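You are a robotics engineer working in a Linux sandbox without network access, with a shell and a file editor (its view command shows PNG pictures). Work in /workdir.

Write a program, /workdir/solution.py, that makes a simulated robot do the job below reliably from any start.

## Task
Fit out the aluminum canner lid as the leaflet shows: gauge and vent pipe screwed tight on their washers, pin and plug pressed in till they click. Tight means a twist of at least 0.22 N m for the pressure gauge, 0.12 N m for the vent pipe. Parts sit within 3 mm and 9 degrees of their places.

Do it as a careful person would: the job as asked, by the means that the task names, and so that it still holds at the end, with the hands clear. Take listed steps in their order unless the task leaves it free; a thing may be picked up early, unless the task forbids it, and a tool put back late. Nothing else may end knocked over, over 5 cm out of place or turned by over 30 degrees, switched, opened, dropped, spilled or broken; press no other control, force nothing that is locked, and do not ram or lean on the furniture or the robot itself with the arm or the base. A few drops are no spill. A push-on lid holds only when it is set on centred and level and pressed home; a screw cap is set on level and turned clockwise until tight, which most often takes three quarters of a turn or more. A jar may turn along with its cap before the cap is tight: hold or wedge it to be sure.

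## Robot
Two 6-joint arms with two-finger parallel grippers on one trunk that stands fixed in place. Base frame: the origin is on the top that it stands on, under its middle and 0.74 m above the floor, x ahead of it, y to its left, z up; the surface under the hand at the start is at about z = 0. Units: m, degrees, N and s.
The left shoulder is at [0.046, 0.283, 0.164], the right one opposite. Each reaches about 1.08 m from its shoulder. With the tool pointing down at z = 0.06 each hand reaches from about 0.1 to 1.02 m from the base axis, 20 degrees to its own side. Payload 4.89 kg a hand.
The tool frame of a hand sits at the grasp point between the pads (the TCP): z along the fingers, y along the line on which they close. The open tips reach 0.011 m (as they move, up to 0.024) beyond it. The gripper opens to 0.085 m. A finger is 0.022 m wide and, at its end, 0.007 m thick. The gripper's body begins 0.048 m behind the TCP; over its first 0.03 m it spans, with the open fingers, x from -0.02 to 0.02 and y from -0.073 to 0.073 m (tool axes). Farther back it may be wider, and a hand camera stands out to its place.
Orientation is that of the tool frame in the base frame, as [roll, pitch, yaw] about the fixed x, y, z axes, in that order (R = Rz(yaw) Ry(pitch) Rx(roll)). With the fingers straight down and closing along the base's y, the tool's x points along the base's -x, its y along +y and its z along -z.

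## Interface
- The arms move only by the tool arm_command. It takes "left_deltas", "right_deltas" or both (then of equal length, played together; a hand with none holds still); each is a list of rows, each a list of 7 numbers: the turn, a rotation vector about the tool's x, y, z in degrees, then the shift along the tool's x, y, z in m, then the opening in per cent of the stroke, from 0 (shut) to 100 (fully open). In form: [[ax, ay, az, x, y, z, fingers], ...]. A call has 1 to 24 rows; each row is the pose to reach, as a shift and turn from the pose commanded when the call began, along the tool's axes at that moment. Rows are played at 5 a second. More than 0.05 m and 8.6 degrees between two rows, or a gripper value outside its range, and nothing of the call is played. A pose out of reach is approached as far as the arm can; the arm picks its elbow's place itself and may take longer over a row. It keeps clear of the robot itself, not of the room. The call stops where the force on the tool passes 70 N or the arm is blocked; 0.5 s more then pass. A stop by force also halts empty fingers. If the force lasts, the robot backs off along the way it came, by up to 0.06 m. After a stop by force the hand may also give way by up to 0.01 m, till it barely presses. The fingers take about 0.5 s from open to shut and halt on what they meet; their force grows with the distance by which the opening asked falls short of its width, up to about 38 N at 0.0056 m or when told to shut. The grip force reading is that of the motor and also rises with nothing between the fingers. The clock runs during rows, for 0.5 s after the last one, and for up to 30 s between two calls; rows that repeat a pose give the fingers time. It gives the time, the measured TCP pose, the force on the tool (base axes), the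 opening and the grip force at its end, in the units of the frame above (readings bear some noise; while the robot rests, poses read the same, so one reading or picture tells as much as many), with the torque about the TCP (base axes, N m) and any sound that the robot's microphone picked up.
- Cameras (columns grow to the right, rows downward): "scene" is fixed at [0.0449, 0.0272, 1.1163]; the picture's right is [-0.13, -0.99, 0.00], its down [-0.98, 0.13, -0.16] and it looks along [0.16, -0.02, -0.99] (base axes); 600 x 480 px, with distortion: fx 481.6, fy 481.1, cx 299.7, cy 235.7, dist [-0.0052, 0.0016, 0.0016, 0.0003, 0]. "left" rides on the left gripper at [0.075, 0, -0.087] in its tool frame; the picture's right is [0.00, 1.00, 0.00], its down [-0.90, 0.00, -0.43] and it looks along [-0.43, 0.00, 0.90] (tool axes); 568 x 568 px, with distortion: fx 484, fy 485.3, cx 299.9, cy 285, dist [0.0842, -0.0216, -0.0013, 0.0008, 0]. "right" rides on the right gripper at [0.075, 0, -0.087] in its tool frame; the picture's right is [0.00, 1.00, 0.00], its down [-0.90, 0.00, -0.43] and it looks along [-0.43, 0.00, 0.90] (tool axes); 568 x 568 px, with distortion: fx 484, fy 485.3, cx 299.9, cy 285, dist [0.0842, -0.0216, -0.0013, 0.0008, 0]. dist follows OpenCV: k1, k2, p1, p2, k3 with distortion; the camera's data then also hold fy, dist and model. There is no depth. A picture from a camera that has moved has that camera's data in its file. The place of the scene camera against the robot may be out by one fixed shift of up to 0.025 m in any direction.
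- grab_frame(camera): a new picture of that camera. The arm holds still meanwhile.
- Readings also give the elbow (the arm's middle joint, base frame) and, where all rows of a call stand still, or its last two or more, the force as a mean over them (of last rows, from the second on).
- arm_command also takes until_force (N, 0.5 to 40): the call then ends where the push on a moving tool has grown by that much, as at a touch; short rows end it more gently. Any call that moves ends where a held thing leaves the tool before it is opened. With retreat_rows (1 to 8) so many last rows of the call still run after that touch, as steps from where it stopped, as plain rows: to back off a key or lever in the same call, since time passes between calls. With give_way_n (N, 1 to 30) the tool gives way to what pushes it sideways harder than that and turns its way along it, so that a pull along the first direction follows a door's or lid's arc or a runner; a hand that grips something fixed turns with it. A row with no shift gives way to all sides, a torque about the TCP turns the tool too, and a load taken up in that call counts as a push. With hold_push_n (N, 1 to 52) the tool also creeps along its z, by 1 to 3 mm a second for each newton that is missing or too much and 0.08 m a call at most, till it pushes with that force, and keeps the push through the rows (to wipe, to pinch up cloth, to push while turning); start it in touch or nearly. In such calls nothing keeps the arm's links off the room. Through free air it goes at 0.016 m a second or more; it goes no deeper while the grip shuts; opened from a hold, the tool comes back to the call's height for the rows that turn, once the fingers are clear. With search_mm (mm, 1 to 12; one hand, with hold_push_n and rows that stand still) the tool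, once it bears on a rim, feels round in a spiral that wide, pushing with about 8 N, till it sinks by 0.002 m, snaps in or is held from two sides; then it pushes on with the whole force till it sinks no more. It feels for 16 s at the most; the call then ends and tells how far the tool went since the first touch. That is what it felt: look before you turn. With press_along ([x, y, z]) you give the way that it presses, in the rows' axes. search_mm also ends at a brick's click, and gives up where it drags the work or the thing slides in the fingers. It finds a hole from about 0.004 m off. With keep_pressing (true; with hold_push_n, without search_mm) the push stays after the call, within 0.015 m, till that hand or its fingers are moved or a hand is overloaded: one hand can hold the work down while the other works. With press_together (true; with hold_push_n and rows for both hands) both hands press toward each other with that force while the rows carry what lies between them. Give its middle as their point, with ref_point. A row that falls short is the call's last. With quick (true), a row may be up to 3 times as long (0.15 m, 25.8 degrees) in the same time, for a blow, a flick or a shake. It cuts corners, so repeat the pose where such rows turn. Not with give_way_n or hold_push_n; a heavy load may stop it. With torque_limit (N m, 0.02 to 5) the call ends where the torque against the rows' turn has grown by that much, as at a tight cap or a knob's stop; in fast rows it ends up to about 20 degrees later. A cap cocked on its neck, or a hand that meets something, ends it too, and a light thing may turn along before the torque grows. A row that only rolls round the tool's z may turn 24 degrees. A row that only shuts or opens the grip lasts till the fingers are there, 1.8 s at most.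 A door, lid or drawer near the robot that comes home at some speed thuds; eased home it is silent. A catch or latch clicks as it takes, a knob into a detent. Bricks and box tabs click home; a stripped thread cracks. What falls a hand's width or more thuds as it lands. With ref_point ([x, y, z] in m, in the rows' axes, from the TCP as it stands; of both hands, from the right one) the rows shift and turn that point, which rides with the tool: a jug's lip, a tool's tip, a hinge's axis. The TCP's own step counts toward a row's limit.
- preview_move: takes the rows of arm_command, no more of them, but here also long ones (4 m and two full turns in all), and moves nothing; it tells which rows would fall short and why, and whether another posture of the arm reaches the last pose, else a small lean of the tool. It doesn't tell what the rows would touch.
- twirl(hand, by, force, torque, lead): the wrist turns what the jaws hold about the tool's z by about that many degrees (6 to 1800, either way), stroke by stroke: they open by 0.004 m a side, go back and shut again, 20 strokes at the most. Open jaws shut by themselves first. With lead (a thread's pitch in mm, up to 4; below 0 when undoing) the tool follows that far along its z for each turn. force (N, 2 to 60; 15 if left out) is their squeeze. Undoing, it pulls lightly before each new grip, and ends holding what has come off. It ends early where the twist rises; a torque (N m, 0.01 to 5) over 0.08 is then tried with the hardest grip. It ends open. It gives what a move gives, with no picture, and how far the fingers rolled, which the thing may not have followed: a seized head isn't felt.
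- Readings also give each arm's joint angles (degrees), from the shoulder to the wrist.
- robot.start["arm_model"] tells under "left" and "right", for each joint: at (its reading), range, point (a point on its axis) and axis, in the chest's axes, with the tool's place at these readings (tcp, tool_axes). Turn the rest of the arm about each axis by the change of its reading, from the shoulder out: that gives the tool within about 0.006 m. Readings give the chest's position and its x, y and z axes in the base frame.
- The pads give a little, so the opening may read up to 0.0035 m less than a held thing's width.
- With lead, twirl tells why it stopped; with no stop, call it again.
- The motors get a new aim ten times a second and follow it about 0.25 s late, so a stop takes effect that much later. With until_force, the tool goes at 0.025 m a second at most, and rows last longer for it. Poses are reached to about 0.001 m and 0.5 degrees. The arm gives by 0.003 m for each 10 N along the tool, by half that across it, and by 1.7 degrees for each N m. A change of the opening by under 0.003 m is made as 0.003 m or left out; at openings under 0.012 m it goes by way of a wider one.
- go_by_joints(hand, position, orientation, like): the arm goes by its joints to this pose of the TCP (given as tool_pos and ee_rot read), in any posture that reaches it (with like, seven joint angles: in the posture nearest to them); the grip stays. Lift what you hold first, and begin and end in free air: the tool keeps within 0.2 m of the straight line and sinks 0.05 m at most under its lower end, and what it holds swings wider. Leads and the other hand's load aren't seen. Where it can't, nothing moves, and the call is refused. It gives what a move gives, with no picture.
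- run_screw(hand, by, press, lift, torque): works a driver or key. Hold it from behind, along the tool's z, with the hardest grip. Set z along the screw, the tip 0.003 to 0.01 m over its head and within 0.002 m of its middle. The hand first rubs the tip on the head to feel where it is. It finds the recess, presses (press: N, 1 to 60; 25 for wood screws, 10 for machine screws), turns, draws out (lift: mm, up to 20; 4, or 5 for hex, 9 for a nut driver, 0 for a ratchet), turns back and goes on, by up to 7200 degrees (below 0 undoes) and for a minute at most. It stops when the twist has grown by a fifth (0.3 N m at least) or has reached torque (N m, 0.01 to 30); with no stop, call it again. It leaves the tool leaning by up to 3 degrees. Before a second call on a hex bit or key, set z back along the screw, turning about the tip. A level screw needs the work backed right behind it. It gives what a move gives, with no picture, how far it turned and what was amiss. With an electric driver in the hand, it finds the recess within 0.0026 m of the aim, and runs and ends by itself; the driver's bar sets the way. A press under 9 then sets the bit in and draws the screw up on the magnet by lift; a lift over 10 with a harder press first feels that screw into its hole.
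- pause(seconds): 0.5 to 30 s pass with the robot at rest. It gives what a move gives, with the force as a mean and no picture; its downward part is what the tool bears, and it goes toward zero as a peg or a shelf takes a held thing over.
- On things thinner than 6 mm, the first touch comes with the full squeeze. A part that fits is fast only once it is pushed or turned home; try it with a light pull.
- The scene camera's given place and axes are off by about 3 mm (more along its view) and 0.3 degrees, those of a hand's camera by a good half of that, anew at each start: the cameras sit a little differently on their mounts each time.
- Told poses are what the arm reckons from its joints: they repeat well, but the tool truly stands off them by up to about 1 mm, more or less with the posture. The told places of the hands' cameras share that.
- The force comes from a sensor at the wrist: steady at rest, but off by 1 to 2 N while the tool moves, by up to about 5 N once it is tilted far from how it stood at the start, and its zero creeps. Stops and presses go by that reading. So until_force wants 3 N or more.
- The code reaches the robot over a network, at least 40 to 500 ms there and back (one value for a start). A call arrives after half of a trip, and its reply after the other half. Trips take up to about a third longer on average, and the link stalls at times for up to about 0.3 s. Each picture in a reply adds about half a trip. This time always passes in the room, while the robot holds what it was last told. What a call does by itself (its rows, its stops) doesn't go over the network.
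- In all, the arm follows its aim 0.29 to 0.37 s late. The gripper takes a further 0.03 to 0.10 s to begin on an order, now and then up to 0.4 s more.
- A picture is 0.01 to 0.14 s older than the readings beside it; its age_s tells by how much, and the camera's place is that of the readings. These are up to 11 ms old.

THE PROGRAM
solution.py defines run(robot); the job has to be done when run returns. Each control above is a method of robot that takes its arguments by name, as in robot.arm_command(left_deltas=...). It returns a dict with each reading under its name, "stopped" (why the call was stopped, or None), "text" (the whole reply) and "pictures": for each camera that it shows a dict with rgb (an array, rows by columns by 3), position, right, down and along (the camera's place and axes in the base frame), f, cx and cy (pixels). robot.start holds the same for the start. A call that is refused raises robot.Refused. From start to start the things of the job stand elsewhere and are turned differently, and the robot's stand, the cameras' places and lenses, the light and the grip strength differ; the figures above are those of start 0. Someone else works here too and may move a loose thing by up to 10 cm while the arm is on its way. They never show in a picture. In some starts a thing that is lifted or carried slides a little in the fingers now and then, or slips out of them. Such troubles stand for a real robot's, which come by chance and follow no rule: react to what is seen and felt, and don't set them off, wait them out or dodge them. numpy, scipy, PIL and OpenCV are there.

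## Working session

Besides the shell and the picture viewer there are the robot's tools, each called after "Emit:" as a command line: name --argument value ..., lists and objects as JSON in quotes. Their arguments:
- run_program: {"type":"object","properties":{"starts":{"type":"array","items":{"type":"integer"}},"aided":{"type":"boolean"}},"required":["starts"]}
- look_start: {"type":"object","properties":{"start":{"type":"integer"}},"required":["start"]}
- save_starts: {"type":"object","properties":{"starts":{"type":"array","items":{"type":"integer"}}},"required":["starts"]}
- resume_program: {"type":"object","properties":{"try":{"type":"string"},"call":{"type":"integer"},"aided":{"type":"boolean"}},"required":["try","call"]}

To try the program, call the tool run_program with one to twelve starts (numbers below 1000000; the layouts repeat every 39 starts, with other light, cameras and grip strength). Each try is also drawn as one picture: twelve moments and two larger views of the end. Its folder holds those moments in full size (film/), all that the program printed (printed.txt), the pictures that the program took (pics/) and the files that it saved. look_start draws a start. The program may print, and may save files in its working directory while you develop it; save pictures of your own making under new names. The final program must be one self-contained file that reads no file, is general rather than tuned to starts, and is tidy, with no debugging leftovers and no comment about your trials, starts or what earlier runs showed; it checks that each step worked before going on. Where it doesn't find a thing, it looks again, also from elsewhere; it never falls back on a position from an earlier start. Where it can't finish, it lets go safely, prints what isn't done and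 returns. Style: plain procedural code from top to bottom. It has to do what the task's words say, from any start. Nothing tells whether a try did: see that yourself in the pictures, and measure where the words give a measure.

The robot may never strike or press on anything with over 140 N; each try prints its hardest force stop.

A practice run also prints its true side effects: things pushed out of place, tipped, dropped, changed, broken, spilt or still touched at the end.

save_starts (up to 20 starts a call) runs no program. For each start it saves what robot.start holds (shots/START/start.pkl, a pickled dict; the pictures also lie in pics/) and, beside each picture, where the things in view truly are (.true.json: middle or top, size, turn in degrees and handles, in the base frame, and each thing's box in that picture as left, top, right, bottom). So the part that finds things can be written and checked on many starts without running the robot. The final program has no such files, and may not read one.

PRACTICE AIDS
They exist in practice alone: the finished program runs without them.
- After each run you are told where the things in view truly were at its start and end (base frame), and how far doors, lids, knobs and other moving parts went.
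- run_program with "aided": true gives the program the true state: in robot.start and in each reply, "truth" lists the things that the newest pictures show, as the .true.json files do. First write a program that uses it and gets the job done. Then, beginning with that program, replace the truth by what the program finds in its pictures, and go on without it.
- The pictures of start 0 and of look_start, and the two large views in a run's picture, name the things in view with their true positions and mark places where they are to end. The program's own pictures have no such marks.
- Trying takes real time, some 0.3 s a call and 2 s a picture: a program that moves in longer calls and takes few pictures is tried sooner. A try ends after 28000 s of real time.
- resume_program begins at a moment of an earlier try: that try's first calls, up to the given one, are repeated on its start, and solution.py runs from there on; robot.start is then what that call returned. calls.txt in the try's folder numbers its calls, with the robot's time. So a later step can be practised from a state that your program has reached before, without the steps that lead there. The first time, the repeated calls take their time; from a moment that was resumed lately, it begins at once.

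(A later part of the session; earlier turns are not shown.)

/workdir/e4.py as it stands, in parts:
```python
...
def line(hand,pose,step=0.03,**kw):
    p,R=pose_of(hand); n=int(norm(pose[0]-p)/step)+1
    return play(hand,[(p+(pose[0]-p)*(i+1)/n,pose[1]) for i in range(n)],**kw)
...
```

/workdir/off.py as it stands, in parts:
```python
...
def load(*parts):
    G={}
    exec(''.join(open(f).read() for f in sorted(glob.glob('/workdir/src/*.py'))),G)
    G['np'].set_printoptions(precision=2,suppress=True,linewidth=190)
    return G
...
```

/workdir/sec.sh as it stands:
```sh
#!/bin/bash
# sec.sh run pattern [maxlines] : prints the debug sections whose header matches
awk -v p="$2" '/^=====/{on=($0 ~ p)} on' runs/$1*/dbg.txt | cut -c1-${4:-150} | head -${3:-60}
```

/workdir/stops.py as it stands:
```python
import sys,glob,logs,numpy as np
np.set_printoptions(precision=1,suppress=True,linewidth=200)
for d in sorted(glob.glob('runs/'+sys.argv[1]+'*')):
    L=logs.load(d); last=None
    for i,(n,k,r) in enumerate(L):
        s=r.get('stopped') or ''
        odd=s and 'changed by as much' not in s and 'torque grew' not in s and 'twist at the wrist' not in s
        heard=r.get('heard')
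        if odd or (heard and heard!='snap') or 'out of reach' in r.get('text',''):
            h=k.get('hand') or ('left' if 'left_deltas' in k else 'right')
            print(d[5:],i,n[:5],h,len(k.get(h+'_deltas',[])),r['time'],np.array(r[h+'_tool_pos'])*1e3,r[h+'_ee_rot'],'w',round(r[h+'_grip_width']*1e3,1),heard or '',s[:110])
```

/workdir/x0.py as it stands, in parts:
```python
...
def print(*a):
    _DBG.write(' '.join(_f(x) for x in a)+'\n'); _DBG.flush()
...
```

Emit:
run_program --starts '[2,3,5,8,9,10,11,12,13,16,17,32]' --aided true

```text
start 2: the program ran to its end; ended at 290 s after 117 calls; force stops 0; side effects: none; picture: runs/031_start2/film.png
truly, at the start (base frame, m): aluminum lid middle [0.284, 0.02, 0.016], turned -91.0 degrees; red washer middle [0.364, -0.291, 0.028], turned -86.0 degrees; blue washer middle [0.312, -0.294, 0.028], turned -86.0 degrees; weight regulator middle [0.427, -0.19, 0.024], turned 97.0 degrees; weight ring middle [0.235, 0.339, 0.005], turned 26.0 degrees; weight ring middle [0.308, 0.333, 0.005], turned 167.0 degrees; lock pin middle [0.174, 0.394, 0.009], turned -103.0 degrees; safety plug middle [0.174, -0.185, 0.01], turned 45.0 degrees; leaflet middle [0.583, -0.021, 0.133], turned -93.0 degrees; washer block middle [0.312, -0.294, 0.013], turned -86.0 degrees
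truly, at the end (base frame, m): aluminum lid middle [0.284, 0.02, 0.016], turned -91.0 degrees; red washer middle [0.364, -0.291, 0.028], turned -86.0 degrees; blue washer middle [0.312, -0.294, 0.028], turned -86.0 degrees; weight regulator middle [0.427, -0.19, 0.024], turned 97.0 degrees; weight ring middle [0.243, 0.394, 0.005], turned 26.0 degrees; pressure gauge middle [0.099, 0.275, 0.012], turned -1.0 degrees; vent pipe middle [0.434, 0.246, 0.009], turned -80.0 degrees; lock pin middle [0.174, 0.394, 0.009], turned -103.0 degrees; safety plug middle [0.279, -0.054, 0.032], turned 59.0 degrees

start 3: the program ran to its end; ended at 657 s after 285 calls; force stops 0; side effects: none; picture: runs/031_start3/film.png
truly, at the start (base frame, m): aluminum lid middle [0.246, 0.035, 0.016], turned 173.0 degrees; red washer middle [0.261, -0.223, 0.028], turned -80.0 degrees; blue washer middle [0.21, -0.233, 0.028], turned -80.0 degrees; weight regulator middle [0.419, -0.162, 0.024], turned -17.0 degrees; weight ring middle [0.241, 0.37, 0.005], turned -79.0 degrees; weight ring middle [0.452, 0.252, 0.005], turned 1.0 degrees; pressure gauge middle [0.354, 0.306, 0.012], turned 108.0 degrees; vent pipe middle [0.435, 0.414, 0.009], turned 114.0 degrees; lock pin middle [0.243, 0.311, 0.009], turned -136.0 degrees; safety plug middle [0.379, -0.264, 0.01], turned 103.0 degrees; leaflet middle [0.611, 0.078, 0.133], turned -84.0 degrees; fitting block middle [0.29, 0.25, 0.009], turned -90.0 degrees; washer block middle [0.21, -0.233, 0.013], turned -80.0 degrees
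truly, at the end (base frame, m): aluminum lid middle [0.245, 0.034, 0.016], turned 173.0 degrees; red washer middle [0.24, -0.007, 0.032], turned -124.0 degrees; blue washer middle [0.252, 0.082, 0.031], turned -108.0 degrees; weight regulator middle [0.419, -0.162, 0.024], turned -17.0 degrees; weight ring middle [0.241, 0.37, 0.005], turned -79.0 degrees; weight ring middle [0.452, 0.252, 0.005], turned 1.0 degrees; pressure gauge middle [0.354, 0.306, 0.012], turned 108.0 degrees; vent pipe middle [0.251, 0.082, 0.046], turned -132.0 degrees; safety plug middle [0.172, 0.048, 0.032], turned 111.0 degrees

start 5: the program ran to its end; ended at 1089 s after 440 calls; force stops 9, the hardest at 70 N; side effects: none; picture: runs/031_start5/film.png
truly, at the start (base frame, m): aluminum lid middle [0.257, -0.032, 0.016], turned 180.0 degrees; red washer middle [0.526, -0.243, 0.028], turned -64.0 degrees; blue washer middle [0.479, -0.265, 0.028], turned -64.0 degrees; weight regulator middle [0.163, -0.383, 0.024], turned 15.0 degrees; weight ring middle [0.372, 0.376, 0.005], turned 42.0 degrees; weight ring middle [0.266, 0.385, 0.005], turned -125.0 degrees; pressure gauge middle [0.312, 0.164, 0.012], turned -120.0 degrees; vent pipe middle [0.484, 0.321, 0.009], turned 64.0 degrees; lock pin middle [0.154, 0.161, 0.009], turned 169.0 degrees; safety plug middle [0.445, -0.207, 0.01], turned 105.0 degrees; leaflet middle [0.678, 0.079, 0.133], turned -81.0 degrees; washer block middle [0.479, -0.265, 0.013], turned -64.0 degrees; fitting block middle [0.34, 0.25, 0.009], turned -90.0 degrees
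truly, at the end (base frame, m): aluminum lid middle [0.258, -0.031, 0.016], turned -180.0 degrees; weight regulator middle [0.163, -0.383, 0.024], turned 15.0 degrees; weight ring middle [0.372, 0.376, 0.005], turned 42.0 degrees; weight ring middle [0.266, 0.385, 0.005], turned -125.0 degrees; pressure gauge middle [0.259, -0.073, 0.063], turned 161.0 degrees; vent pipe middle [0.258, 0.017, 0.046], turned -141.0 degrees; lock pin middle [0.332, -0.027, 0.03], turned 60.0 degrees; safety plug middle [0.184, -0.028, 0.032], turned 57.0 degrees
[ WARN:0@1580.675] global loadsave.cpp:1063 imwrite_ Unsupported depth image for selected encoder is fallbacked to CV_8U.

start 8: the program ran to its end; ended at 579 s after 282 calls; force stops 0; side effects: none; picture: runs/031_start8/film.png
truly, at the start (base frame, m): aluminum lid middle [0.249, -0.059, 0.016], turned -87.0 degrees; red washer middle [0.289, -0.311, 0.028], turned -90.0 degrees; blue washer middle [0.237, -0.311, 0.028], turned -90.0 degrees; weight regulator middle [0.431, -0.328, 0.024], turned 179.0 degrees; weight ring middle [0.439, 0.357, 0.005], turned -138.0 degrees; pressure gauge middle [0.509, 0.259, 0.012], turned 22.0 degrees; vent pipe middle [0.429, 0.021, 0.009], turned 161.0 degrees; lock pin middle [0.503, -0.009, 0.009], turned -140.0 degrees; safety plug middle [0.432, -0.156, 0.01], turned 144.0 degrees; leaflet middle [0.633, -0.184, 0.133], turned -90.0 degrees; fitting block middle [0.34, 0.2, 0.009], turned -90.0 degrees; washer block middle [0.237, -0.311, 0.013], turned -90.0 degrees
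truly, at the end (base frame, m): aluminum lid middle [0.249, -0.059, 0.016], turned -87.0 degrees; red washer middle [0.291, -0.057, 0.032], turned -114.0 degrees; blue washer middle [0.201, -0.062, 0.032], turned -128.0 degrees; pressure gauge middle [0.509, 0.259, 0.012], turned 22.0 degrees; vent pipe middle [0.413, 0.072, 0.009], turned -78.0 degrees; lock pin middle [0.241, 0.015, 0.03], turned 20.0 degrees; safety plug middle [0.248, -0.133, 0.031], turned 132.0 degrees

start 9: the program ran to its end; ended at 449 s after 182 calls; force stops 0; side effects: none; picture: runs/031_start9/film.png
truly, at the start (base frame, m): aluminum lid middle [0.233, -0.094, 0.016], turned 0.0 degrees; red washer middle [0.336, -0.351, 0.028], turned -96.0 degrees; blue washer middle [0.284, -0.345, 0.028], turned -96.0 degrees; weight regulator middle [0.292, -0.464, 0.024], turned -85.0 degrees; weight ring middle [0.166, 0.315, 0.005], turned 0.0 degrees; weight ring middle [0.224, 0.24, 0.005], turned 150.0 degrees; pressure gauge middle [0.311, 0.087, 0.012], turned 105.0 degrees; lock pin middle [0.314, 0.345, 0.009], turned -29.0 degrees; safety plug middle [0.258, -0.264, 0.01], turned -123.0 degrees; leaflet middle [0.593, 0.039, 0.133], turned -108.0 degrees; washer block middle [0.284, -0.345, 0.013], turned -96.0 degrees
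truly, at the end (base frame, m): aluminum lid middle [0.233, -0.094, 0.016], turned 0.0 degrees; red washer middle [0.336, -0.351, 0.028], turned -96.0 degrees; blue washer middle [0.284, -0.345, 0.028], turned -96.0 degrees; weight regulator middle [0.292, -0.464, 0.024], turned -85.0 degrees; weight ring middle [0.166, 0.315, 0.005], turned 0.0 degrees; weight ring middle [0.224, 0.24, 0.005], turned 150.0 degrees; pressure gauge middle [0.311, 0.087, 0.012], turned 105.0 degrees; vent pipe middle [0.081, 0.106, 0.009], turned -93.0 degrees; lock pin middle [0.424, 0.449, 0.008], turned 126.0 degrees; safety plug middle [0.307, -0.098, 0.031], turned -102.0 degrees

start 10: the program ran to its end; ended at 1242 s after 510 calls; force stops 2, the hardest at 70 N; side effects: none; picture: runs/031_start10/film.png
truly, at the start (base frame, m): aluminum lid middle [0.292, -0.146, 0.016], turned 10.0 degrees; red washer middle [0.404, -0.393, 0.028], turned -93.0 degrees; blue washer middle [0.352, -0.39, 0.028], turned -93.0 degrees; weight regulator middle [0.458, -0.496, 0.024], turned 59.0 degrees; weight ring middle [0.522, 0.129, 0.005], turned 126.0 degrees; weight ring middle [0.21, 0.079, 0.005], turned -4.0 degrees; pressure gauge middle [0.373, 0.213, 0.012], turned -179.0 degrees; vent pipe middle [0.555, 0.05, 0.009], turned 74.0 degrees; lock pin middle [0.19, 0.178, 0.009], turned 83.0 degrees; safety plug middle [0.379, -0.495, 0.01], turned 34.0 degrees; leaflet middle [0.676, -0.198, 0.133], turned -94.0 degrees; washer block middle [0.352, -0.39, 0.013], turned -93.0 degrees; fitting block middle [0.34, 0.1, 0.009], turned -90.0 degrees
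truly, at the end (base frame, m): aluminum lid middle [0.296, -0.143, 0.016], turned 9.0 degrees; red washer middle [0.289, -0.102, 0.031], turned -29.0 degrees; weight regulator middle [0.303, -0.192, 0.072], turned 113.0 degrees; weight ring middle [0.303, -0.192, 0.068], turned 90.0 degrees; weight ring middle [0.303, -0.191, 0.058], turned -9.0 degrees; pressure gauge middle [0.289, -0.102, 0.063], turned -1.0 degrees; lock pin middle [0.223, -0.159, 0.031], turned 35.0 degrees; safety plug middle [0.369, -0.136, 0.031], turned 72.0 degrees
[ WARN:0@1676.584] global loadsave.cpp:1063 imwrite_ Unsupported depth image for selected encoder is fallbacked to CV_8U.

start 11: the program ran to its end; ended at 1056 s after 463 calls; force stops 0; side effects: none; picture: runs/031_start11/film.png
truly, at the start (base frame, m): aluminum lid middle [0.402, -0.04, 0.016], turned -79.0 degrees; red washer middle [0.402, -0.28, 0.028], turned -82.0 degrees; blue washer middle [0.35, -0.287, 0.028], turned -82.0 degrees; weight regulator middle [0.237, -0.379, 0.024], turned 109.0 degrees; weight ring middle [0.205, 0.332, 0.005], turned 109.0 degrees; weight ring middle [0.448, 0.303, 0.005], turned 163.0 degrees; pressure gauge middle [0.163, 0.218, 0.012], turned 149.0 degrees; vent pipe middle [0.369, 0.28, 0.009], turned -128.0 degrees; lock pin middle [0.137, 0.134, 0.009], turned 43.0 degrees; safety plug middle [0.345, -0.392, 0.01], turned -143.0 degrees; leaflet middle [0.697, -0.099, 0.133], turned -90.0 degrees; washer block middle [0.35, -0.287, 0.013], turned -82.0 degrees; fitting block middle [0.34, 0.2, 0.009], turned -90.0 degrees
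truly, at the end (base frame, m): aluminum lid middle [0.4, -0.038, 0.016], turned -78.0 degrees; weight regulator middle [0.353, -0.047, 0.072], turned 135.0 degrees; weight ring middle [0.353, -0.048, 0.068], turned 56.0 degrees; pressure gauge middle [0.441, -0.029, 0.063], turned -82.0 degrees; lock pin middle [0.381, 0.034, 0.03], turned 41.0 degrees; safety plug middle [0.412, -0.111, 0.031], turned -131.0 degrees
[ WARN:0@1427.408] global loadsave.cpp:1063 imwrite_ Unsupported depth image for selected encoder is fallbacked to CV_8U.

start 12: the program ran to its end; ended at 847 s after 314 calls; force stops 0; side effects: none; picture: runs/031_start12/film.png
truly, at the start (base frame, m): aluminum lid middle [0.278, 0.006, 0.016], turned -2.0 degrees; red washer middle [0.442, -0.201, 0.028], turned -80.0 degrees; blue washer middle [0.39, -0.21, 0.028], turned -80.0 degrees; weight regulator middle [0.248, -0.318, 0.024], turned -144.0 degrees; weight ring middle [0.289, 0.217, 0.005], turned 79.0 degrees; weight ring middle [0.398, 0.449, 0.005], turned -36.0 degrees; pressure gauge middle [0.595, 0.274, 0.012], turned -148.0 degrees; vent pipe middle [0.23, 0.449, 0.009], turned -119.0 degrees; lock pin middle [0.221, 0.203, 0.009], turned 173.0 degrees; safety plug middle [0.206, -0.212, 0.01], turned -156.0 degrees; leaflet middle [0.669, -0.025, 0.133], turned -93.0 degrees; washer block middle [0.39, -0.21, 0.013], turned -80.0 degrees; fitting block middle [0.34, 0.3, 0.009], turned -90.0 degrees
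truly, at the end (base frame, m): aluminum lid middle [0.277, 0.006, 0.016], turned -2.0 degrees; red washer middle [0.279, 0.048, 0.032], turned -46.0 degrees; weight regulator middle [0.248, -0.318, 0.024], turned -144.0 degrees; weight ring middle [0.289, 0.217, 0.005], turned 79.0 degrees; weight ring middle [0.398, 0.449, 0.005], turned -36.0 degrees; pressure gauge middle [0.526, 0.473, 0.012], turned 1.0 degrees; vent pipe middle [0.275, -0.042, 0.046], turned 158.0 degrees; lock pin middle [0.203, 0.005, 0.031], turned 27.0 degrees; safety plug middle [0.351, -0.002, 0.031], turned -144.0 degrees

start 13: the program ran to its end; ended at 509 s after 229 calls; force stops 0; side effects: none; picture: runs/031_start13/film.png
truly, at the start (base frame, m): aluminum lid middle [0.324, -0.086, 0.016], turned -84.0 degrees; red washer middle [0.371, -0.312, 0.028], turned -90.0 degrees; blue washer middle [0.319, -0.313, 0.028], turned -90.0 degrees; weight regulator middle [0.281, -0.461, 0.024], turned -33.0 degrees; weight ring middle [0.357, 0.34, 0.005], turned 89.0 degrees; pressure gauge middle [0.118, 0.259, 0.012], turned -27.0 degrees; vent pipe middle [0.105, 0.011, 0.009], turned -4.0 degrees; lock pin middle [0.193, 0.261, 0.009], turned -22.0 degrees; leaflet middle [0.627, -0.002, 0.133], turned -90.0 degrees; fitting block middle [0.29, 0.15, 0.009], turned -90.0 degrees; washer block middle [0.319, -0.313, 0.013], turned -90.0 degrees
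truly, at the end (base frame, m): aluminum lid middle [0.324, -0.086, 0.016], turned -84.0 degrees; red washer middle [0.366, -0.081, 0.032], turned -111.0 degrees; blue washer middle [0.276, -0.09, 0.032], turned -126.0 degrees; weight ring middle [0.357, 0.34, 0.005], turned 89.0 degrees; weight ring middle [0.329, 0.278, 0.005], turned 116.0 degrees; pressure gauge middle [0.118, 0.259, 0.012], turned -27.0 degrees; vent pipe middle [0.105, 0.011, 0.009], turned -4.0 degrees; safety plug middle [0.327, -0.16, 0.031], turned -150.0 degrees

start 16: the program ran to its end; ended at 696 s after 281 calls; force stops 3, the hardest at 75 N; side effects: none; picture: runs/031_start16/film.png
truly, at the start (base frame, m): aluminum lid middle [0.302, 0.049, 0.016], turned -81.0 degrees; red washer middle [0.24, -0.221, 0.028], turned -91.0 degrees; blue washer middle [0.188, -0.22, 0.028], turned -91.0 degrees; weight regulator middle [0.288, -0.3, 0.024], turned -82.0 degrees; weight ring middle [0.257, 0.396, 0.005], turned 161.0 degrees; weight ring middle [0.065, 0.275, 0.005], turned -88.0 degrees; pressure gauge middle [0.412, 0.296, 0.012], turned -62.0 degrees; vent pipe middle [0.049, 0.113, 0.009], turned 19.0 degrees; lock pin middle [0.34, 0.379, 0.009], turned 52.0 degrees; safety plug middle [0.083, 0.049, 0.01], turned -31.0 degrees; leaflet middle [0.595, 0.081, 0.133], turned -85.0 degrees; washer block middle [0.188, -0.22, 0.013], turned -91.0 degrees
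truly, at the end (base frame, m): aluminum lid middle [0.302, 0.049, 0.016], turned -81.0 degrees; red washer middle [0.344, 0.056, 0.032], turned -108.0 degrees; blue washer middle [0.254, 0.042, 0.032], turned -122.0 degrees; weight ring middle [0.257, 0.396, 0.005], turned 161.0 degrees; weight ring middle [0.065, 0.275, 0.005], turned -88.0 degrees; pressure gauge middle [0.412, 0.296, 0.012], turned -62.0 degrees; vent pipe middle [0.289, 0.3, 0.032], turned -76.0 degrees; lock pin middle [0.287, 0.121, 0.03], turned 55.0 degrees; safety plug middle [0.31, -0.025, 0.031], turned 53.0 degrees

start 17: the program ran to its end; ended at 993 s after 428 calls; force stops 0; side effects: none; picture: runs/031_start17/film.png
truly, at the start (base frame, m): aluminum lid middle [0.278, -0.11, 0.016], turned -178.0 degrees; red washer middle [0.371, -0.364, 0.028], turned -90.0 degrees; blue washer middle [0.319, -0.363, 0.028], turned -90.0 degrees; weight regulator middle [0.38, -0.479, 0.024], turned -42.0 degrees; weight ring middle [0.461, 0.256, 0.005], turned -11.0 degrees; weight ring middle [0.077, 0.283, 0.005], turned -37.0 degrees; pressure gauge middle [0.112, 0.277, 0.017], turned 51.0 degrees; vent pipe middle [0.515, 0.094, 0.009], turned 5.0 degrees; lock pin middle [0.362, 0.278, 0.009], turned 54.0 degrees; washer block middle [0.319, -0.363, 0.013], turned -90.0 degrees; fitting block middle [0.29, 0.15, 0.009], turned -90.0 degrees; leaflet middle [0.591, -0.18, 0.133], turned -86.0 degrees
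truly, at the end (base frame, m): aluminum lid middle [0.279, -0.109, 0.016], turned -177.0 degrees; red washer middle [0.281, -0.151, 0.031], turned -133.0 degrees; weight regulator middle [0.276, -0.061, 0.072], turned 36.0 degrees; weight ring middle [0.276, -0.061, 0.058], turned -69.0 degrees; weight ring middle [0.277, -0.061, 0.068], turned -94.0 degrees; pressure gauge middle [0.282, -0.15, 0.063], turned 178.0 degrees; lock pin middle [0.353, -0.101, 0.031], turned 77.0 degrees; safety plug middle [0.205, -0.109, 0.032], turned -47.0 degrees
[ WARN:0@1313.849] global loadsave.cpp:1063 imwrite_ Unsupported depth image for selected encoder is fallbacked to CV_8U.

start 32: the program ran to its end; ended at 620 s after 265 calls; force stops 0; side effects: none; picture: runs/031_start32/film.png
truly, at the start (base frame, m): aluminum lid middle [0.329, -0.167, 0.016], turned -171.0 degrees; red washer middle [0.472, -0.405, 0.028], turned -96.0 degrees; blue washer middle [0.42, -0.4, 0.028], turned -96.0 degrees; weight regulator middle [0.375, -0.482, 0.024], turned -56.0 degrees; weight ring middle [0.161, 0.2, 0.005], turned 134.0 degrees; weight ring middle [0.444, 0.267, 0.005], turned -132.0 degrees; pressure gauge middle [0.465, 0.2, 0.041], turned 175.0 degrees; vent pipe middle [0.212, 0.09, 0.009], turned -83.0 degrees; lock pin middle [0.2, 0.033, 0.009], turned 113.0 degrees; safety plug middle [0.542, -0.411, 0.01], turned -113.0 degrees; leaflet middle [0.663, -0.194, 0.133], turned -85.0 degrees; fitting block middle [0.34, 0.1, 0.009], turned -90.0 degrees; washer block middle [0.42, -0.4, 0.013], turned -96.0 degrees
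truly, at the end (base frame, m): aluminum lid middle [0.33, -0.167, 0.016], turned -171.0 degrees; red washer middle [0.337, -0.209, 0.032], turned -64.0 degrees; blue washer middle [0.323, -0.12, 0.032], turned -48.0 degrees; weight regulator middle [0.375, -0.482, 0.024], turned -56.0 degrees; weight ring middle [0.444, 0.267, 0.005], turned -132.0 degrees; pressure gauge middle [0.465, 0.2, 0.041], turned 175.0 degrees; vent pipe middle [0.521, 0.389, 0.009], turned -21.0 degrees; lock pin middle [0.403, -0.152, 0.031], turned 67.0 degrees; safety plug middle [0.256, -0.174, 0.031], turned -100.0 degrees
```

```bash
cd /workdir && for d in runs/031_*; do echo "## $d"; grep -E "Setback|Skipped|Not done|fitted out" $d/dbg.txt | cut -c1-170; done; python3 stops.py 031 | cut -c1-220
```

```text
## runs/031_start10
Setback with the plug: the fingers missed the plug.
Setback with the gauge: there is no way to see where the part goes.
The lid is fitted out.
## runs/031_start11
Setback with the gauge: the gauge does not go in.
The lid is fitted out.
## runs/031_start12
Setback with the gauge: there is no way to see where the part goes.
Setback with the gauge: there is no way to see where the part goes.
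Setback with the gauge: there is no way to see where the part goes.
Not done: gauge, regulator, ring 1, ring 2.
## runs/031_start13
Setback with the vent: the vent cannot be reached.
Setback with the vent: the vent cannot be reached.
Setback with the vent: the vent cannot be reached.
Not done: vent, gauge, regulator, ring 1, ring 2.
## runs/031_start16
Setback with the pin: the right arm did not get there: stopped in row 14 (right hand): the force on the tool passed its limit at 71 N (the readings are from after the sto
Setback with the vent: the right arm did not get there: stopped in row 11 (right hand): the arm was blocked; the commanded pose is now the measured one.
Setback with the vent: the right arm did not get there: stopped in row 14 (right hand): the force on the tool passed its limit at 75 N (the readings are from after the st
Setback with the vent: the right arm did not get there: stopped in row 4 (right hand): the force on the tool passed its limit at 70 N (the readings are from after the sto
Setback in clearing the hands: the right arm did not get there: it fell short.
Not done: vent, gauge, regulator, ring 1, ring 2.
## runs/031_start17
The lid is fitted out.
## runs/031_start2
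Setback with the pin: the pin cannot be reached.
Setback with the pin: the pin cannot be reached.
Setback with the pin: the pin cannot be reached.
Not done: pin, blue washer, red washer, vent, gauge, regulator, ring 1, ring 2.
## runs/031_start3
Setback with the gauge: the fingers missed the gauge.
Setback with the gauge: the fingers missed the gauge.
Setback with the gauge: the fingers missed the gauge.
Not done: gauge, regulator, ring 1, ring 2.
## runs/031_start32
Setback with the vent: there is no way to see where the part goes.
Setback with the vent: there is no way to see where the part goes.
Setback with the vent: there is no way to see where the part goes.
Not done: vent, gauge, regulator, ring 1, ring 2.
## runs/031_start5
Setback with the blue washer: the blue washer has slipped out of the fingers.
Setback with the regulator: the regulator is no longer where it was.
Setback with the regulator: the regulator is no longer where it was.
Setback with the regulator: the regulator is no longer where it was.
Not done: regulator, ring 1, ring 2.
## runs/031_start8
Setback with the vent: there is no way to see where the part goes.
Setback with the vent: there is no way to see where the part goes.
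Setback with the vent: there is no way to see where the part goes.
Not done: vent, gauge, regulator, ring 1, ring 2.
## runs/031_start9
Setback with the pin: the pin has slipped out of the fingers.
Setback with the pin: the fingers missed the pin.
Setback with the pin: no free way for the left arm.
Not done: pin, blue washer, red washer, vent, gauge, regulator, ring 1, ring 2.
031_start10 190 arm_c right 2 452.4 [ 234.7 -149.    49.3] [178.7, -68.6, -138.1] w 16.7 snap stopped in row 2 (right hand): the force on the tool passed its limit at 70 N (the readings are from after the
031_start10 191 arm_c right 1 453.7 [ 235.5 -148.9   49.1] [-179.5, -68.4, -140.4] w 16.7  stopped in row 1 (right hand): the force on the tool passed its limit at 70 N (the readings are from after the
031_start16 106 arm_c right 24 257.2 [ 718.4 -608.8  375.6] [-178.4, 16.3, 172.0] w 29.1  stopped in row 14 (right hand): the force on the tool passed its limit at 71 N (the readings are from after th
031_start16 217 arm_c right 24 495.0 [ 588.7 -419.8  284.9] [173.4, -23.8, -151.7] w 17.9  stopped in row 11 (right hand): the arm was blocked; the commanded pose is now the measured one
031_start16 276 arm_c right 24 681.6 [ 704.8 -562.5  385. ] [177.1, 5.3, 177.7] w 29.6  stopped in row 14 (right hand): the force on the tool passed its limit at 75 N (the readings are from after th
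031_start16 278 arm_c right 24 685.3 [ 709.3 -525.   387.5] [175.9, 8.6, -177.7] w 85.3  stopped in row 4 (right hand): the force on the tool passed its limit at 70 N (the readings are from after the
031_start5 81 arm_c right 2 232.1 [ 412.3 -462.8   21.8] [179.2, -69.0, 45.6] w 21.2  stopped in row 2 (right hand): the force on the tool passed its limit at 70 N (the readings are from after the
031_start5 83 arm_c right 2 235.7 [ 411.9 -465.7   20.5] [-179.0, -68.0, 43.5] w 21.2  stopped in row 2 (right hand): the force on the tool passed its limit at 70 N (the readings are from after the
031_start5 85 arm_c right 2 238.5 [ 412.8 -464.7   21.9] [-178.9, -69.4, 43.4] w 21.2  stopped in row 2 (right hand): the force on the tool passed its limit at 70 N (the readings are from after the
031_start5 87 arm_c right 2 240.8 [ 413.4 -466.2   21.5] [-178.8, -69.7, 43.2] w 21.2  stopped in row 2 (right hand): the force on the tool passed its limit at 70 N (the readings are from after the
031_start5 89 arm_c right 2 243.0 [ 412.9 -466.2   21.7] [-179.3, -69.6, 44.1] w 21.2  stopped in row 2 (right hand): the force on the tool passed its limit at 70 N (the readings are from after the
031_start5 91 arm_c right 2 245.6 [ 413.6 -466.7   21.2] [180.0, -69.5, 45.1] w 21.2  stopped in row 2 (right hand): the force on the tool passed its limit at 70 N (the readings are from after the
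031_start5 93 arm_c right 2 248.4 [ 413.2 -466.4   20.8] [-179.2, -69.3, 43.8] w 21.2  stopped in row 2 (right hand): the force on the tool passed its limit at 70 N (the readings are from after the
031_start5 95 arm_c right 2 251.2 [ 413.3 -467.2   21. ] [-179.1, -69.5, 43.7] w 21.2  stopped in row 2 (right hand): the force on the tool passed its limit at 70 N (the readings are from after the
031_start5 126 arm_c right 1 317.8 [194.1 -14.3  49.1] [179.8, -68.6, -134.7] w 21.6  stopped in row 1 (right hand): the force on the tool passed its limit at 70 N (the readings are from after the
031_start5 178 arm_c right 17 414.8 [270.6  29.7  84.4] [-179.9, -0.2, -135.3] w 10.4  stopped in row 17 (right hand): the held thing left the tool; the commanded pose is now the measured one
031_start9 109 arm_c right 6 255.1 [300.  353.3  82.7] [179.9, 9.9, 151.7] w 8.4  stopped in row 6 (right hand): the held thing left the tool; the commanded pose is now the measured one
```

View /workdir/runs/031_start16/film.png

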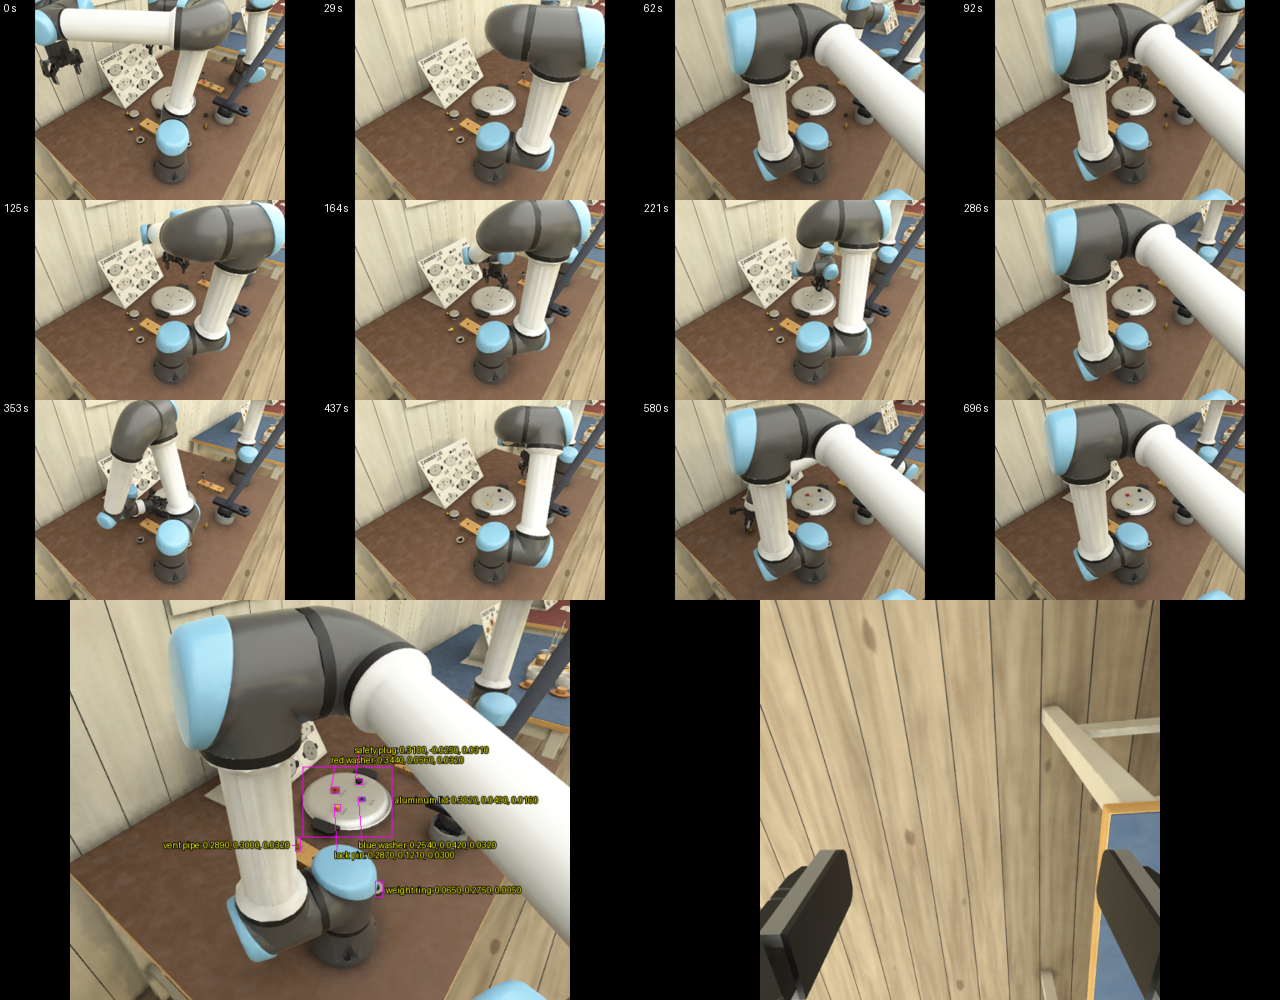

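```bash
cd /workdir && cat logs.py off.py && python3 - <<'E'
import logs,numpy as np
np.set_printoptions(precision=1,suppress=True,linewidth=200)
L=logs.load('runs/031_start16')
for i in (104,105,106,107,216,217,275,276,277,278):
    n,k,r=L[i]; print(i,n,list(k)[:2],np.array(r['right_tool_pos'])*1e3,r['right_ee_rot'],r['right_joint angles'],r['right_ft_force'],r['right_ft_torque'],np.array(r['right_elbow'])*1e3)
print(L[106][2]['text'][:900])
E
```

```text
import pickle
def load(d):
    f=open(d+'/log.pkl','rb'); L=[]
    while True:
        try: L.append(pickle.load(f))
        except EOFError: return L
import glob,sys,pickle,data,os
def load(*parts):
    G={}
    exec(''.join(open(f).read() for f in sorted(glob.glob('/workdir/src/*.py'))),G)
    G['np'].set_printoptions(precision=2,suppress=True,linewidth=190)
    return G
def views(G,d):
    s,F=data.frames(d); cell=G['cell']; G['read_arms'](s)
    cell['mount']={h:(G['CAMERA_PLACE'].copy(),G['CAMERA_AXES'].copy()) for h in G['HANDS']}
    V=[]
    for f in F:
        cell['now']=f['now']; v=G['make_view'](f['hand'],f['pic']); v['truth']=f['truth']; v['i']=f['i']; v['pic']=f['pic']; v['now']=f['now']; V.append(v)
    return s,V
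NAMES={'pin':'lock pin','plug':'safety plug','vent':'vent pipe','gauge':'pressure gauge','regulator':'weight regulator','ring':'weight ring','red washer':'red washer','blue washer':'blue washer'}
def prepare(G,d):
    """views with tint and (right) mount calibrated"""
    s,V=views(G,d); cell=G['cell']; np=G['np']
    cell['tint']={h:G['table_tint']([v for v in V if v['hand']==h and G['camera_of'](v)[0][2]>0.35]) for h in G['HANDS']}
    T=[t for v in V for t in v['truth'] if t['name']=='aluminum lid'][-1]; lid=G['level_pose'](*T['centre'][:2],T['yaw'])
    for h in G['HANDS']:
        cell['mount'][h],l,e=G['fit_mount'](h,[v for v in V if v['hand']==h],lid)
    cell['lid']=l
    return s,V
def overlay(G,view,kind,pose,size=180):
    np=G['np']; cv2=G['cv2']
    c=G['place'](pose,G['middle_of'](kind)); half=1.6*G['span_of'](kind); pitch=half/(size//2)
    im=G['overhead'](view,view['rgb'],c,half,pitch)[...,::-1].clip(0,255).astype(np.uint8).copy()
    s=G['window'](view,kind,c,half,pitch)
    for (m,a,b),col in zip(G['regions'](s,kind,pose,len(im)),[(0,255,0),(255,0,255)]):
        im[(a>0)&(cv2.erode(a,np.ones((3,3)))==0)&((np.indices(a.shape).sum(0)//3)%2==0)]=col
    return im
104 arm_command ['left_deltas'] [-324.3 -747.4  276.3] [179.9, -0.2, 85.0] [-154.9, 0.3, 0.0, 100.0, 100.1, 90.1, -59.9] [-0.3, -0.2, 0.4] [0.07, -0.07, 0.01] [  61.1 -427.   589.1]
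105 arm_command ['right_deltas'] [ 404.7 -948.2  372.6] [-174.8, 5.7, 144.2] [-68.6, 12.9, 0.0, 74.0, 94.6, 91.3, -32.6] [-0.9, -0.5, 0.1] [0.09, -0.14, 0.03] [ 101.1 -506.1  577.9]
106 arm_command ['right_deltas'] [ 718.4 -608.8  375.6] [-178.4, 16.3, 172.0] [-28.9, 15.5, 0.0, 73.5, 104.9, 85.8, -20.0] [-2.4, -1.6, 0.8] [0.18, -0.23, 0.07] [ 163.  -467.9  574. ]
107 arm_command ['left_deltas'] [ 717.1 -610.2  375.2] [-177.1, 14.5, 172.3] [-28.3, 16.3, 0.0, 71.9, 102.9, 87.6, -19.9] [-5.0, -0.2, 0.6] [0.05, -0.48, 0.08] [ 168.1 -469.9  571.9]
216 arm_command ['right_deltas'] [ 477.7 -755.5  280.3] [173.8, -16.8, 173.9] [-50.1, 14.6, 0.0, 80.7, 78.8, 97.0, -42.1] [0.5, 0.5, 0.3] [-0.06, 0.03, 0.01] [ 134.  -498.   574.9]
217 arm_command ['right_deltas'] [ 588.7 -419.8  284.9] [173.4, -23.8, -151.7] [-10.4, 17.8, 0.0, 75.8, 70.7, 99.3, -35.4] [1.0, -1.0, -0.2] [0.14, 0.11, -0.06] [ 189.  -437.   568.9]
275 arm_command ['right_deltas'] [ 414.  -923.1  383.9] [-180.0, -0.2, 147.6] [-67.5, 15.4, 0.0, 67.0, 82.2, 90.1, -35.1] [-0.8, -0.3, 0.5] [0.04, -0.15, 0.0] [ 109.8 -521.   574.1]
276 arm_command ['right_deltas'] [ 704.8 -562.5  385. ] [177.1, 5.3, 177.7] [-26.1, 18.9, 0.0, 63.3, 85.8, 85.2, -23.7] [-1.3, -0.2, 0.4] [0.02, -0.13, -0.01] [ 187.1 -474.   566.1]
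277 arm_command ['left_deltas'] [ 703.7 -563.4  386. ] [177.5, 4.5, 177.8] [-25.8, 19.4, 0.0, 62.4, 84.9, 85.9, -23.6] [-4.7, -1.8, 0.6] [0.16, -0.45, -0.05] [ 190.  -474.9  565. ]
278 arm_command ['right_deltas'] [ 709.3 -525.   387.5] [175.9, 8.6, -177.7] [-23.8, 16.8, 0.0, 66.7, 89.4, 82.6, -26.0] [-1.7, 0.2, 0.5] [-0.04, -0.11, -0.03] [ 174.9 -463.   570.9]
time: 257.2
left_tool_pos: [-0.3257, 0.7458, 0.2795]
left_ee_rot: [-179.8, 0.1, -84.9]
left_ft_force: [-0.6, -0.5, 0.7]
left_ft_torque: [0.1, -0.06, 0.01]
left_grip_width: 0.0853
left_gripper_force: 0.0
left_joint angles: [-155.3, 0.1, 0.0, 99.8, 99.8, 89.8, -60.2]
left_elbow: [0.0619, 0.427, 0.589]
right_tool_pos: [0.7184, -0.6088, 0.3756]
right_ee_rot: [-178.4, 16.3, 172.0]
right_ft_force: [-2.4, -1.6, 0.8]
right_ft_torque: [0.18, -0.23, 0.07]
right_grip_width: 0.0291
right_gripper_force: 0.0
right_joint angles: [-28.9, 15.5, 0.0, 73.5, 104.9, 85.8, -20.0]
right_elbow: [0.163, -0.4679, 0.574]
right joints allow a turn about the tool's z of: [190.0, -150.0]
chest position: [-0.0, 0.0001, 0.164]
chest axes: [[1.0, 0.001, 0.0001], [-0.001, 1.0, 0.0002], [-0.0001, -0.0002, 1.0]]
stops so far: 1, the hardest at 71 N
stopped in row 14 (right hand): the force on the tool passed its limit at 7
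```

```bash
cd /workdir && ls shots | wc -l && ls shots/16 shots/16/pics && cat > t21.py <<'E'
import pickle,numpy as np,cv2,json,glob
ims=[]
for s in (16,2,11,5,9,17,3,10):
    st=pickle.load(open(f'shots/{s}/start.pkl','rb')); p=st['pictures']['scene']
    R=np.array([p['right'],p['down'],p['along']]); 
    xs=np.arange(1.0,-0.3,-0.004); ys=np.arange(0.8,-0.8,-0.004)
    Y,X=np.meshgrid(ys,xs); P=np.stack([X,Y,0*X],2)-p['position']; c=P@R.T
    u=c[...,0]/c[...,2]*p['f']+p['cx']; v=c[...,1]/c[...,2]*p['f']+p['cy']
    im=cv2.remap(np.array(p['rgb'])[...,::-1].copy(),u.astype('f'),v.astype('f'),1)
    for x in (0.7,0.8): cv2.line(im,(0,int((1-x)/.004)),(400,int((1-x)/.004)),(0,0,255),1)
    cv2.putText(im,str(s),(5,20),0,0.7,(0,255,0),2); ims.append(im)
cv2.imwrite('v/a.png',np.vstack([np.hstack(ims[:4]),np.hstack(ims[4:])]))
E
python3 t21.py
```

```text
40
shots/16:
pics
start.pkl

shots/16/pics:
000_left.json
000_left.png
000_left.true.json
000_right.json
000_right.png
000_right.true.json
000_scene.json
000_scene.png
000_scene.true.json
```

View /workdir/v/a.png

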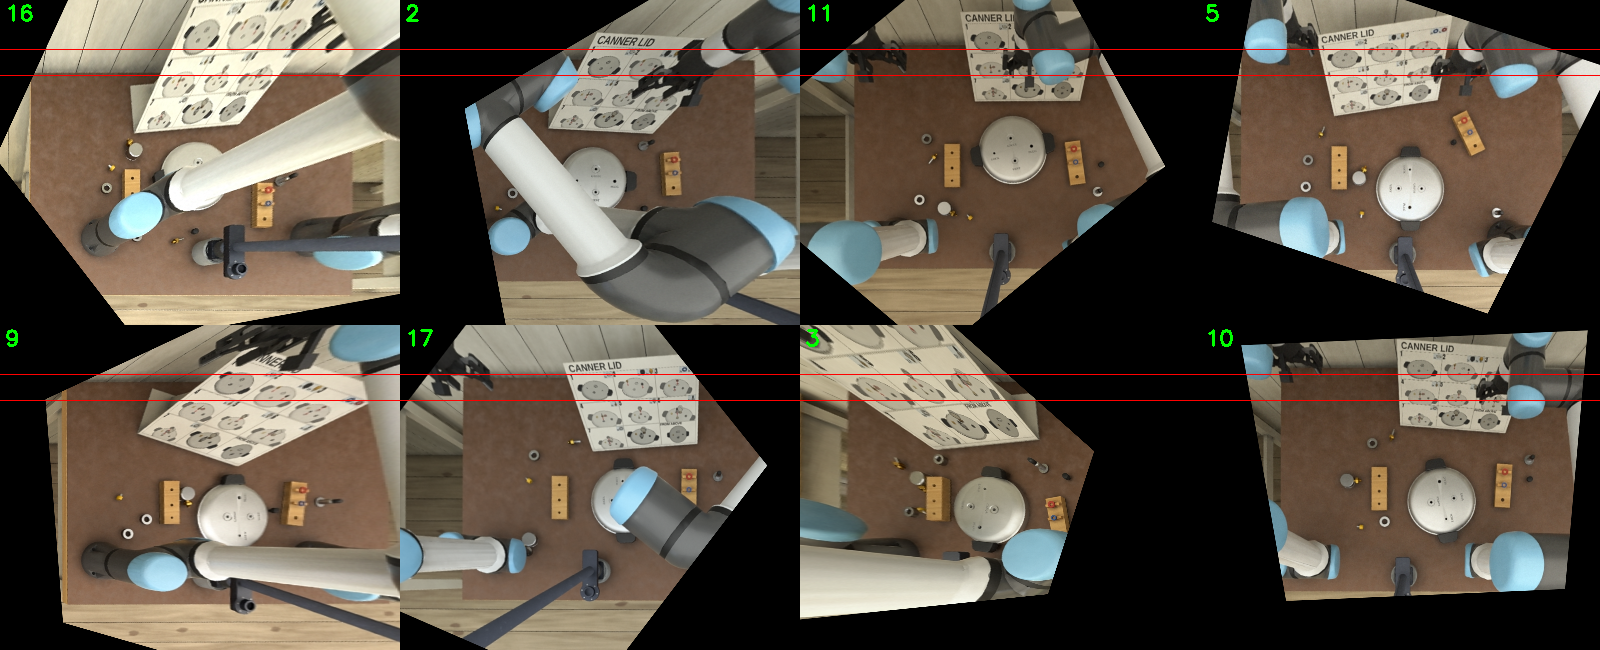

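```bash
cd /workdir && cat > t22.py <<'E'
import off,logs,numpy as np,pickle,cv2,json
G=off.load(); L=logs.load('runs/031_start16'); G['read_arms'](L[0][2])
for i in (106,217,276,278):
    r=L[i][2]; q=np.delete(r['right_joint angles'],2); c,rad,l=G['arm_balls']('right',q,r['right_grip_width'])
    k=(c[0,:,0]+rad).argmax(); print(i,round(c[0,k,0]+rad[k],3),c[0,k],l[k])
out=[]
for s in range(39):
    st=pickle.load(open(f'shots/{s}/start.pkl','rb')); p=st['pictures']['scene']
    R=np.array([p['right'],p['down'],p['along']])
    xs=np.arange(0.55,1.0,0.004); ys=np.arange(0.6,-0.6,-0.004)
    Y,X=np.meshgrid(ys,xs); P=np.stack([X,Y,0*X],2)-p['position']; c=P@R.T
    u=c[...,0]/c[...,2]*p['f']+p['cx']; v=c[...,1]/c[...,2]*p['f']+p['cy']
    im=np.log(cv2.remap(np.array(p['rgb']).astype('f'),u.astype('f'),v.astype('f'),1)+4)
    m=(im[...,0]-im[...,1]>0.2)&(im[...,0]<np.log(150))
    n=m.sum(1); e=xs[np.nonzero(n>8)[0].max()] if (n>8).any() else 0
    T={t['name']:t for f in ('scene','left','right') for t in (lambda j:j if isinstance(j,list) else j.get('things',j.get('truth')))(json.load(open(f'shots/{s}/pics/000_{f}.true.json')))}
    lf=T.get('leaflet'); out.append((round(e,2),s,lf and round(lf['centre'][0],2)))
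print(sorted(out))
E
python3 t22.py
```

```text
106 0.737 [ 0.73 -0.59  0.36] 8
217 0.741 [ 0.69 -0.4   0.51] 6
276 0.735 [ 0.69 -0.57  0.51] 7
278 0.734 [ 0.69 -0.54  0.51] 7
[(np.float64(0.71), 16, 0.59), (np.float64(0.74), 14, 0.64), (np.float64(0.75), 22, 0.61), (np.float64(0.76), 0, 0.6), (np.float64(0.76), 2, 0.58), (np.float64(0.77), 3, 0.61), (np.float64(0.77), 9, 0.59), (np.float64(0.77), 20, 0.6), (np.float64(0.77), 23, 0.66), (np.float64(0.77), 37, 0.59), (np.float64(0.78), 29, 0.65), (np.float64(0.79), 13, 0.63), (np.float64(0.79), 17, 0.59), (np.float64(0.79), 27, 0.65), (np.float64(0.8), 24, 0.65), (np.float64(0.8), 33, 0.71), (np.float64(0.81), 5, 0.68), (np.float64(0.81), 6, 0.65), (np.float64(0.81), 34, 0.66), (np.float64(0.81), 35, 0.69), (np.float64(0.82), 1, 0.68), (np.float64(0.82), 11, 0.7), (np.float64(0.82), 28, 0.66), (np.float64(0.82), 30, 0.7), (np.float64(0.82), 31, 0.63), (np.float64(0.83), 4, 0.69), (np.float64(0.83), 7, 0.65), (np.float64(0.83), 10, 0.68), (np.float64(0.83), 12, 0.67), (np.float64(0.83), 18, 0.69), (np.float64(0.83), 19, 0.7), (np.float64(0.83), 21, 0.68), (np.float64(0.83), 26, 0.66), (np.float64(0.83), 38, 0.69), (np.float64(0.84), 8, 0.63), (np.float64(0.84), 25, 0.71), (np.float64(0.85), 32, 0.66), (np.float64(0.86), 36, 0.64), (np.float64(0.97), 15, 0.68)]
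```

```bash
cd /workdir && ./sec.sh 031_start8 "vent" 40 170; echo; ./sec.sh 031_start12 "gauge" 40 170
```

```text
===== vent # 224 t 458 wall 873 cpu 25
  inspect vent 0.76 0.77 [429.2 21.4 9.3] [0.1 -0.0 -0.8] 90 0.7
      true-belief [-0.2 -0.4 -0.3] tilt 90 90 yaw 161.0 161
  pick vent left 0.75 [0.6 0.5 0.0] lean 10 open 0.019 worth 0.68
      true-belief [-0.8 -0.9 -0.3] tilt 90 90 yaw 161.0 161
  at [-0.3  0.2 -0.3] |#233 p [434.9 37.7 28.8] F [0.2 0.0 0.3] Tz 0.0 w 18.1  
  gripped |#234 p [434.9 37.7 28.9] F [0.1 -0.5 1.2] Tz 0.0 w 6.9  
     inhand gripped (tool) [-1.0 -0.1 0.5] tilt 90 90 z [0.0 18.0]
     inhand lifted (tool) [-0.9 0.1 0.7] tilt 90 90 z [60.0 78.0]
Setback with the vent: there is no way to see where the part goes.
===== vent # 236 t 483 wall 915 cpu 27
     touch 2.7 push [-0.7 0.4 2.8] moved 0.0
  inspect vent 0.78 0.8 [413.4 69.6 9.3] [0.1 -0.2 -1.1] 90 2.6
      true-belief [-0.4 -0.6 -0.3] tilt 90 90 yaw -64.0 -64
  pick vent left 0.79 [-1.2 -0.8 0.0] lean 10 open 0.019 worth 0.67
      true-belief [0.9 0.1 -0.3] tilt 90 90 yaw -64.0 -64
  at [-0.2  0.2 -0.3] |#252 p [397.1 61.8 28.8] F [0.5 -0.2 1.5] Tz 0.01 w 18.1  
  gripped |#253 p [397.1 61.7 28.8] F [0.7 0.1 0.8] Tz 0.01 w 6.9  
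     inhand gripped (tool) [-0.9 -0.4 0.2] tilt 90 90 z [0.0 18.0]
     inhand lifted (tool) [-1.5 0.3 0.3] tilt 90 90 z [60.0 78.0]
Setback with the vent: there is no way to see where the part goes.
===== vent # 255 t 523 wall 988 cpu 30
     touch 2.8 push [0.3 -0.1 2.8] moved -0.1
  inspect vent 0.78 0.79 [413.3 69.4 9.3] [0.4 0.1 -0.9] 90 2.4
      true-belief [-0.3 -0.4 -0.3] tilt 90 90 yaw -63.0 -63
  pick vent left 0.8 [-0.9 -0.4 0.0] lean 10 open 0.019 worth 0.67
      true-belief [0.6 -0.0 -0.3] tilt 90 90 yaw -63.0 -63
  at [-0.   0.   0.7] |#270 p [397.6 61.7 29.8] F [0.9 -0.6 0.8] Tz 0.03 w 18.3  
  gripped |#271 p [397.6 61.7 29.7] F [0.9 -0.5 0.5] Tz 0.02 w 6.9  
     inhand gripped (tool) [-0.5 -0.3 0.9] tilt 90 90 z [0.0 17.0]
     inhand lifted (tool) [-1.0 0.2 1.4] tilt 90 90 z [60.0 77.0]
Setback with the vent: there is no way to see where the part goes.

===== gauge # 251 t 689 wall 1284 cpu 28
  inspect gauge 0.85 0.86 [594.0 274.3 11.7] [-0.2 0.3 -1.2] 90 0.6
      true-belief [1.0 -0.3 0.3] tilt 90 90 yaw -148.0 -147
  pick gauge left 0.82 [-0.2 1.3 0.0] lean 10 open 0.066 worth 0.38
      true-belief [1.2 -1.6 0.3] tilt 90 90 yaw -148.0 -148
  at [ 0.1 -0.2  0.2] |#265 p [587.5 285.6 23.4] F [-1.3 -1.0 -0.5] Tz 0.06 w 66.6  
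  gripped |#266 p [587.5 285.7 23.7] F [-1.6 -1.8 1.1] Tz 0.07 w 54.7  
     inhand gripped (tool) [-1.8 0.2 0.6] tilt 90 90 z [0.0 23.0]
     inhand lifted (tool) [-1.6 -0.6 0.6] tilt 89 90 z [59.0 83.0]
Setback with the gauge: there is no way to see where the part goes.
===== gauge # 268 t 743 wall 1367 cpu 31
     touch 3.5 push [-0.7 0.7 4.6] moved 0.0
  inspect gauge 0.8 0.82 [525.0 470.8 11.7] [0.3 0.3 -1.6] 90 0.5
      true-belief [1.0 1.2 0.3] tilt 90 90 yaw 1.0 0
  pick gauge left 0.83 [0.6 -0.5 0.0] lean 10 open 0.066 worth 0.34
      true-belief [0.3 1.7 0.3] tilt 90 90 yaw 1.0 1
  at [-0.4 -0.3  0.6] |#284 p [525.4 458.0 23.8] F [-0.9 -0.9 -0.6] Tz -0.04 w 66.6  
  gripped |#285 p [525.3 457.9 24.0] F [-1.5 -1.4 0.9] Tz -0.02 w 54.7  
     inhand gripped (tool) [-2.0 0.1 0.8] tilt 90 90 z [0.0 23.0]
     inhand lifted (tool) [-1.9 0.4 0.6] tilt 90 90 z [60.0 83.0]
Setback with the gauge: there is no way to see where the part goes.
===== gauge # 287 t 786 wall 1436 cpu 33
     touch 3.5 push [-1.6 -0.1 4.8] moved 0.0
  inspect gauge 0.81 0.83 [535.4 325.6 11.7] [0.3 -0.0 -1.3] 90 0.2
      true-belief [0.6 0.4 0.3] tilt 90 90 yaw -28.0 -30
  pick gauge left 0.85 [-0.4 -1.0 0.0] lean 10 open 0.066 worth 0.35
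      true-belief [1.0 1.4 0.3] tilt 90 90 yaw -28.0 -29
  at [-0.1 -0.1  0.3] |#302 p [529.1 314.0 23.5] F [-1.0 -1.4 0.0] Tz -0.02 w 66.6  
  gripped |#303 p [529.1 313.9 23.6] F [-0.8 -1.3 -0.4] Tz -0.02 w 54.7  
     inhand gripped (tool) [-2.7 0.2 0.6] tilt 90 90 z [0.0 23.0]
     inhand lifted (tool) [-2.6 0.3 0.5] tilt 90 90 z [60.0 83.0]
Setback with the gauge: there is no way to see where the part goes.
```

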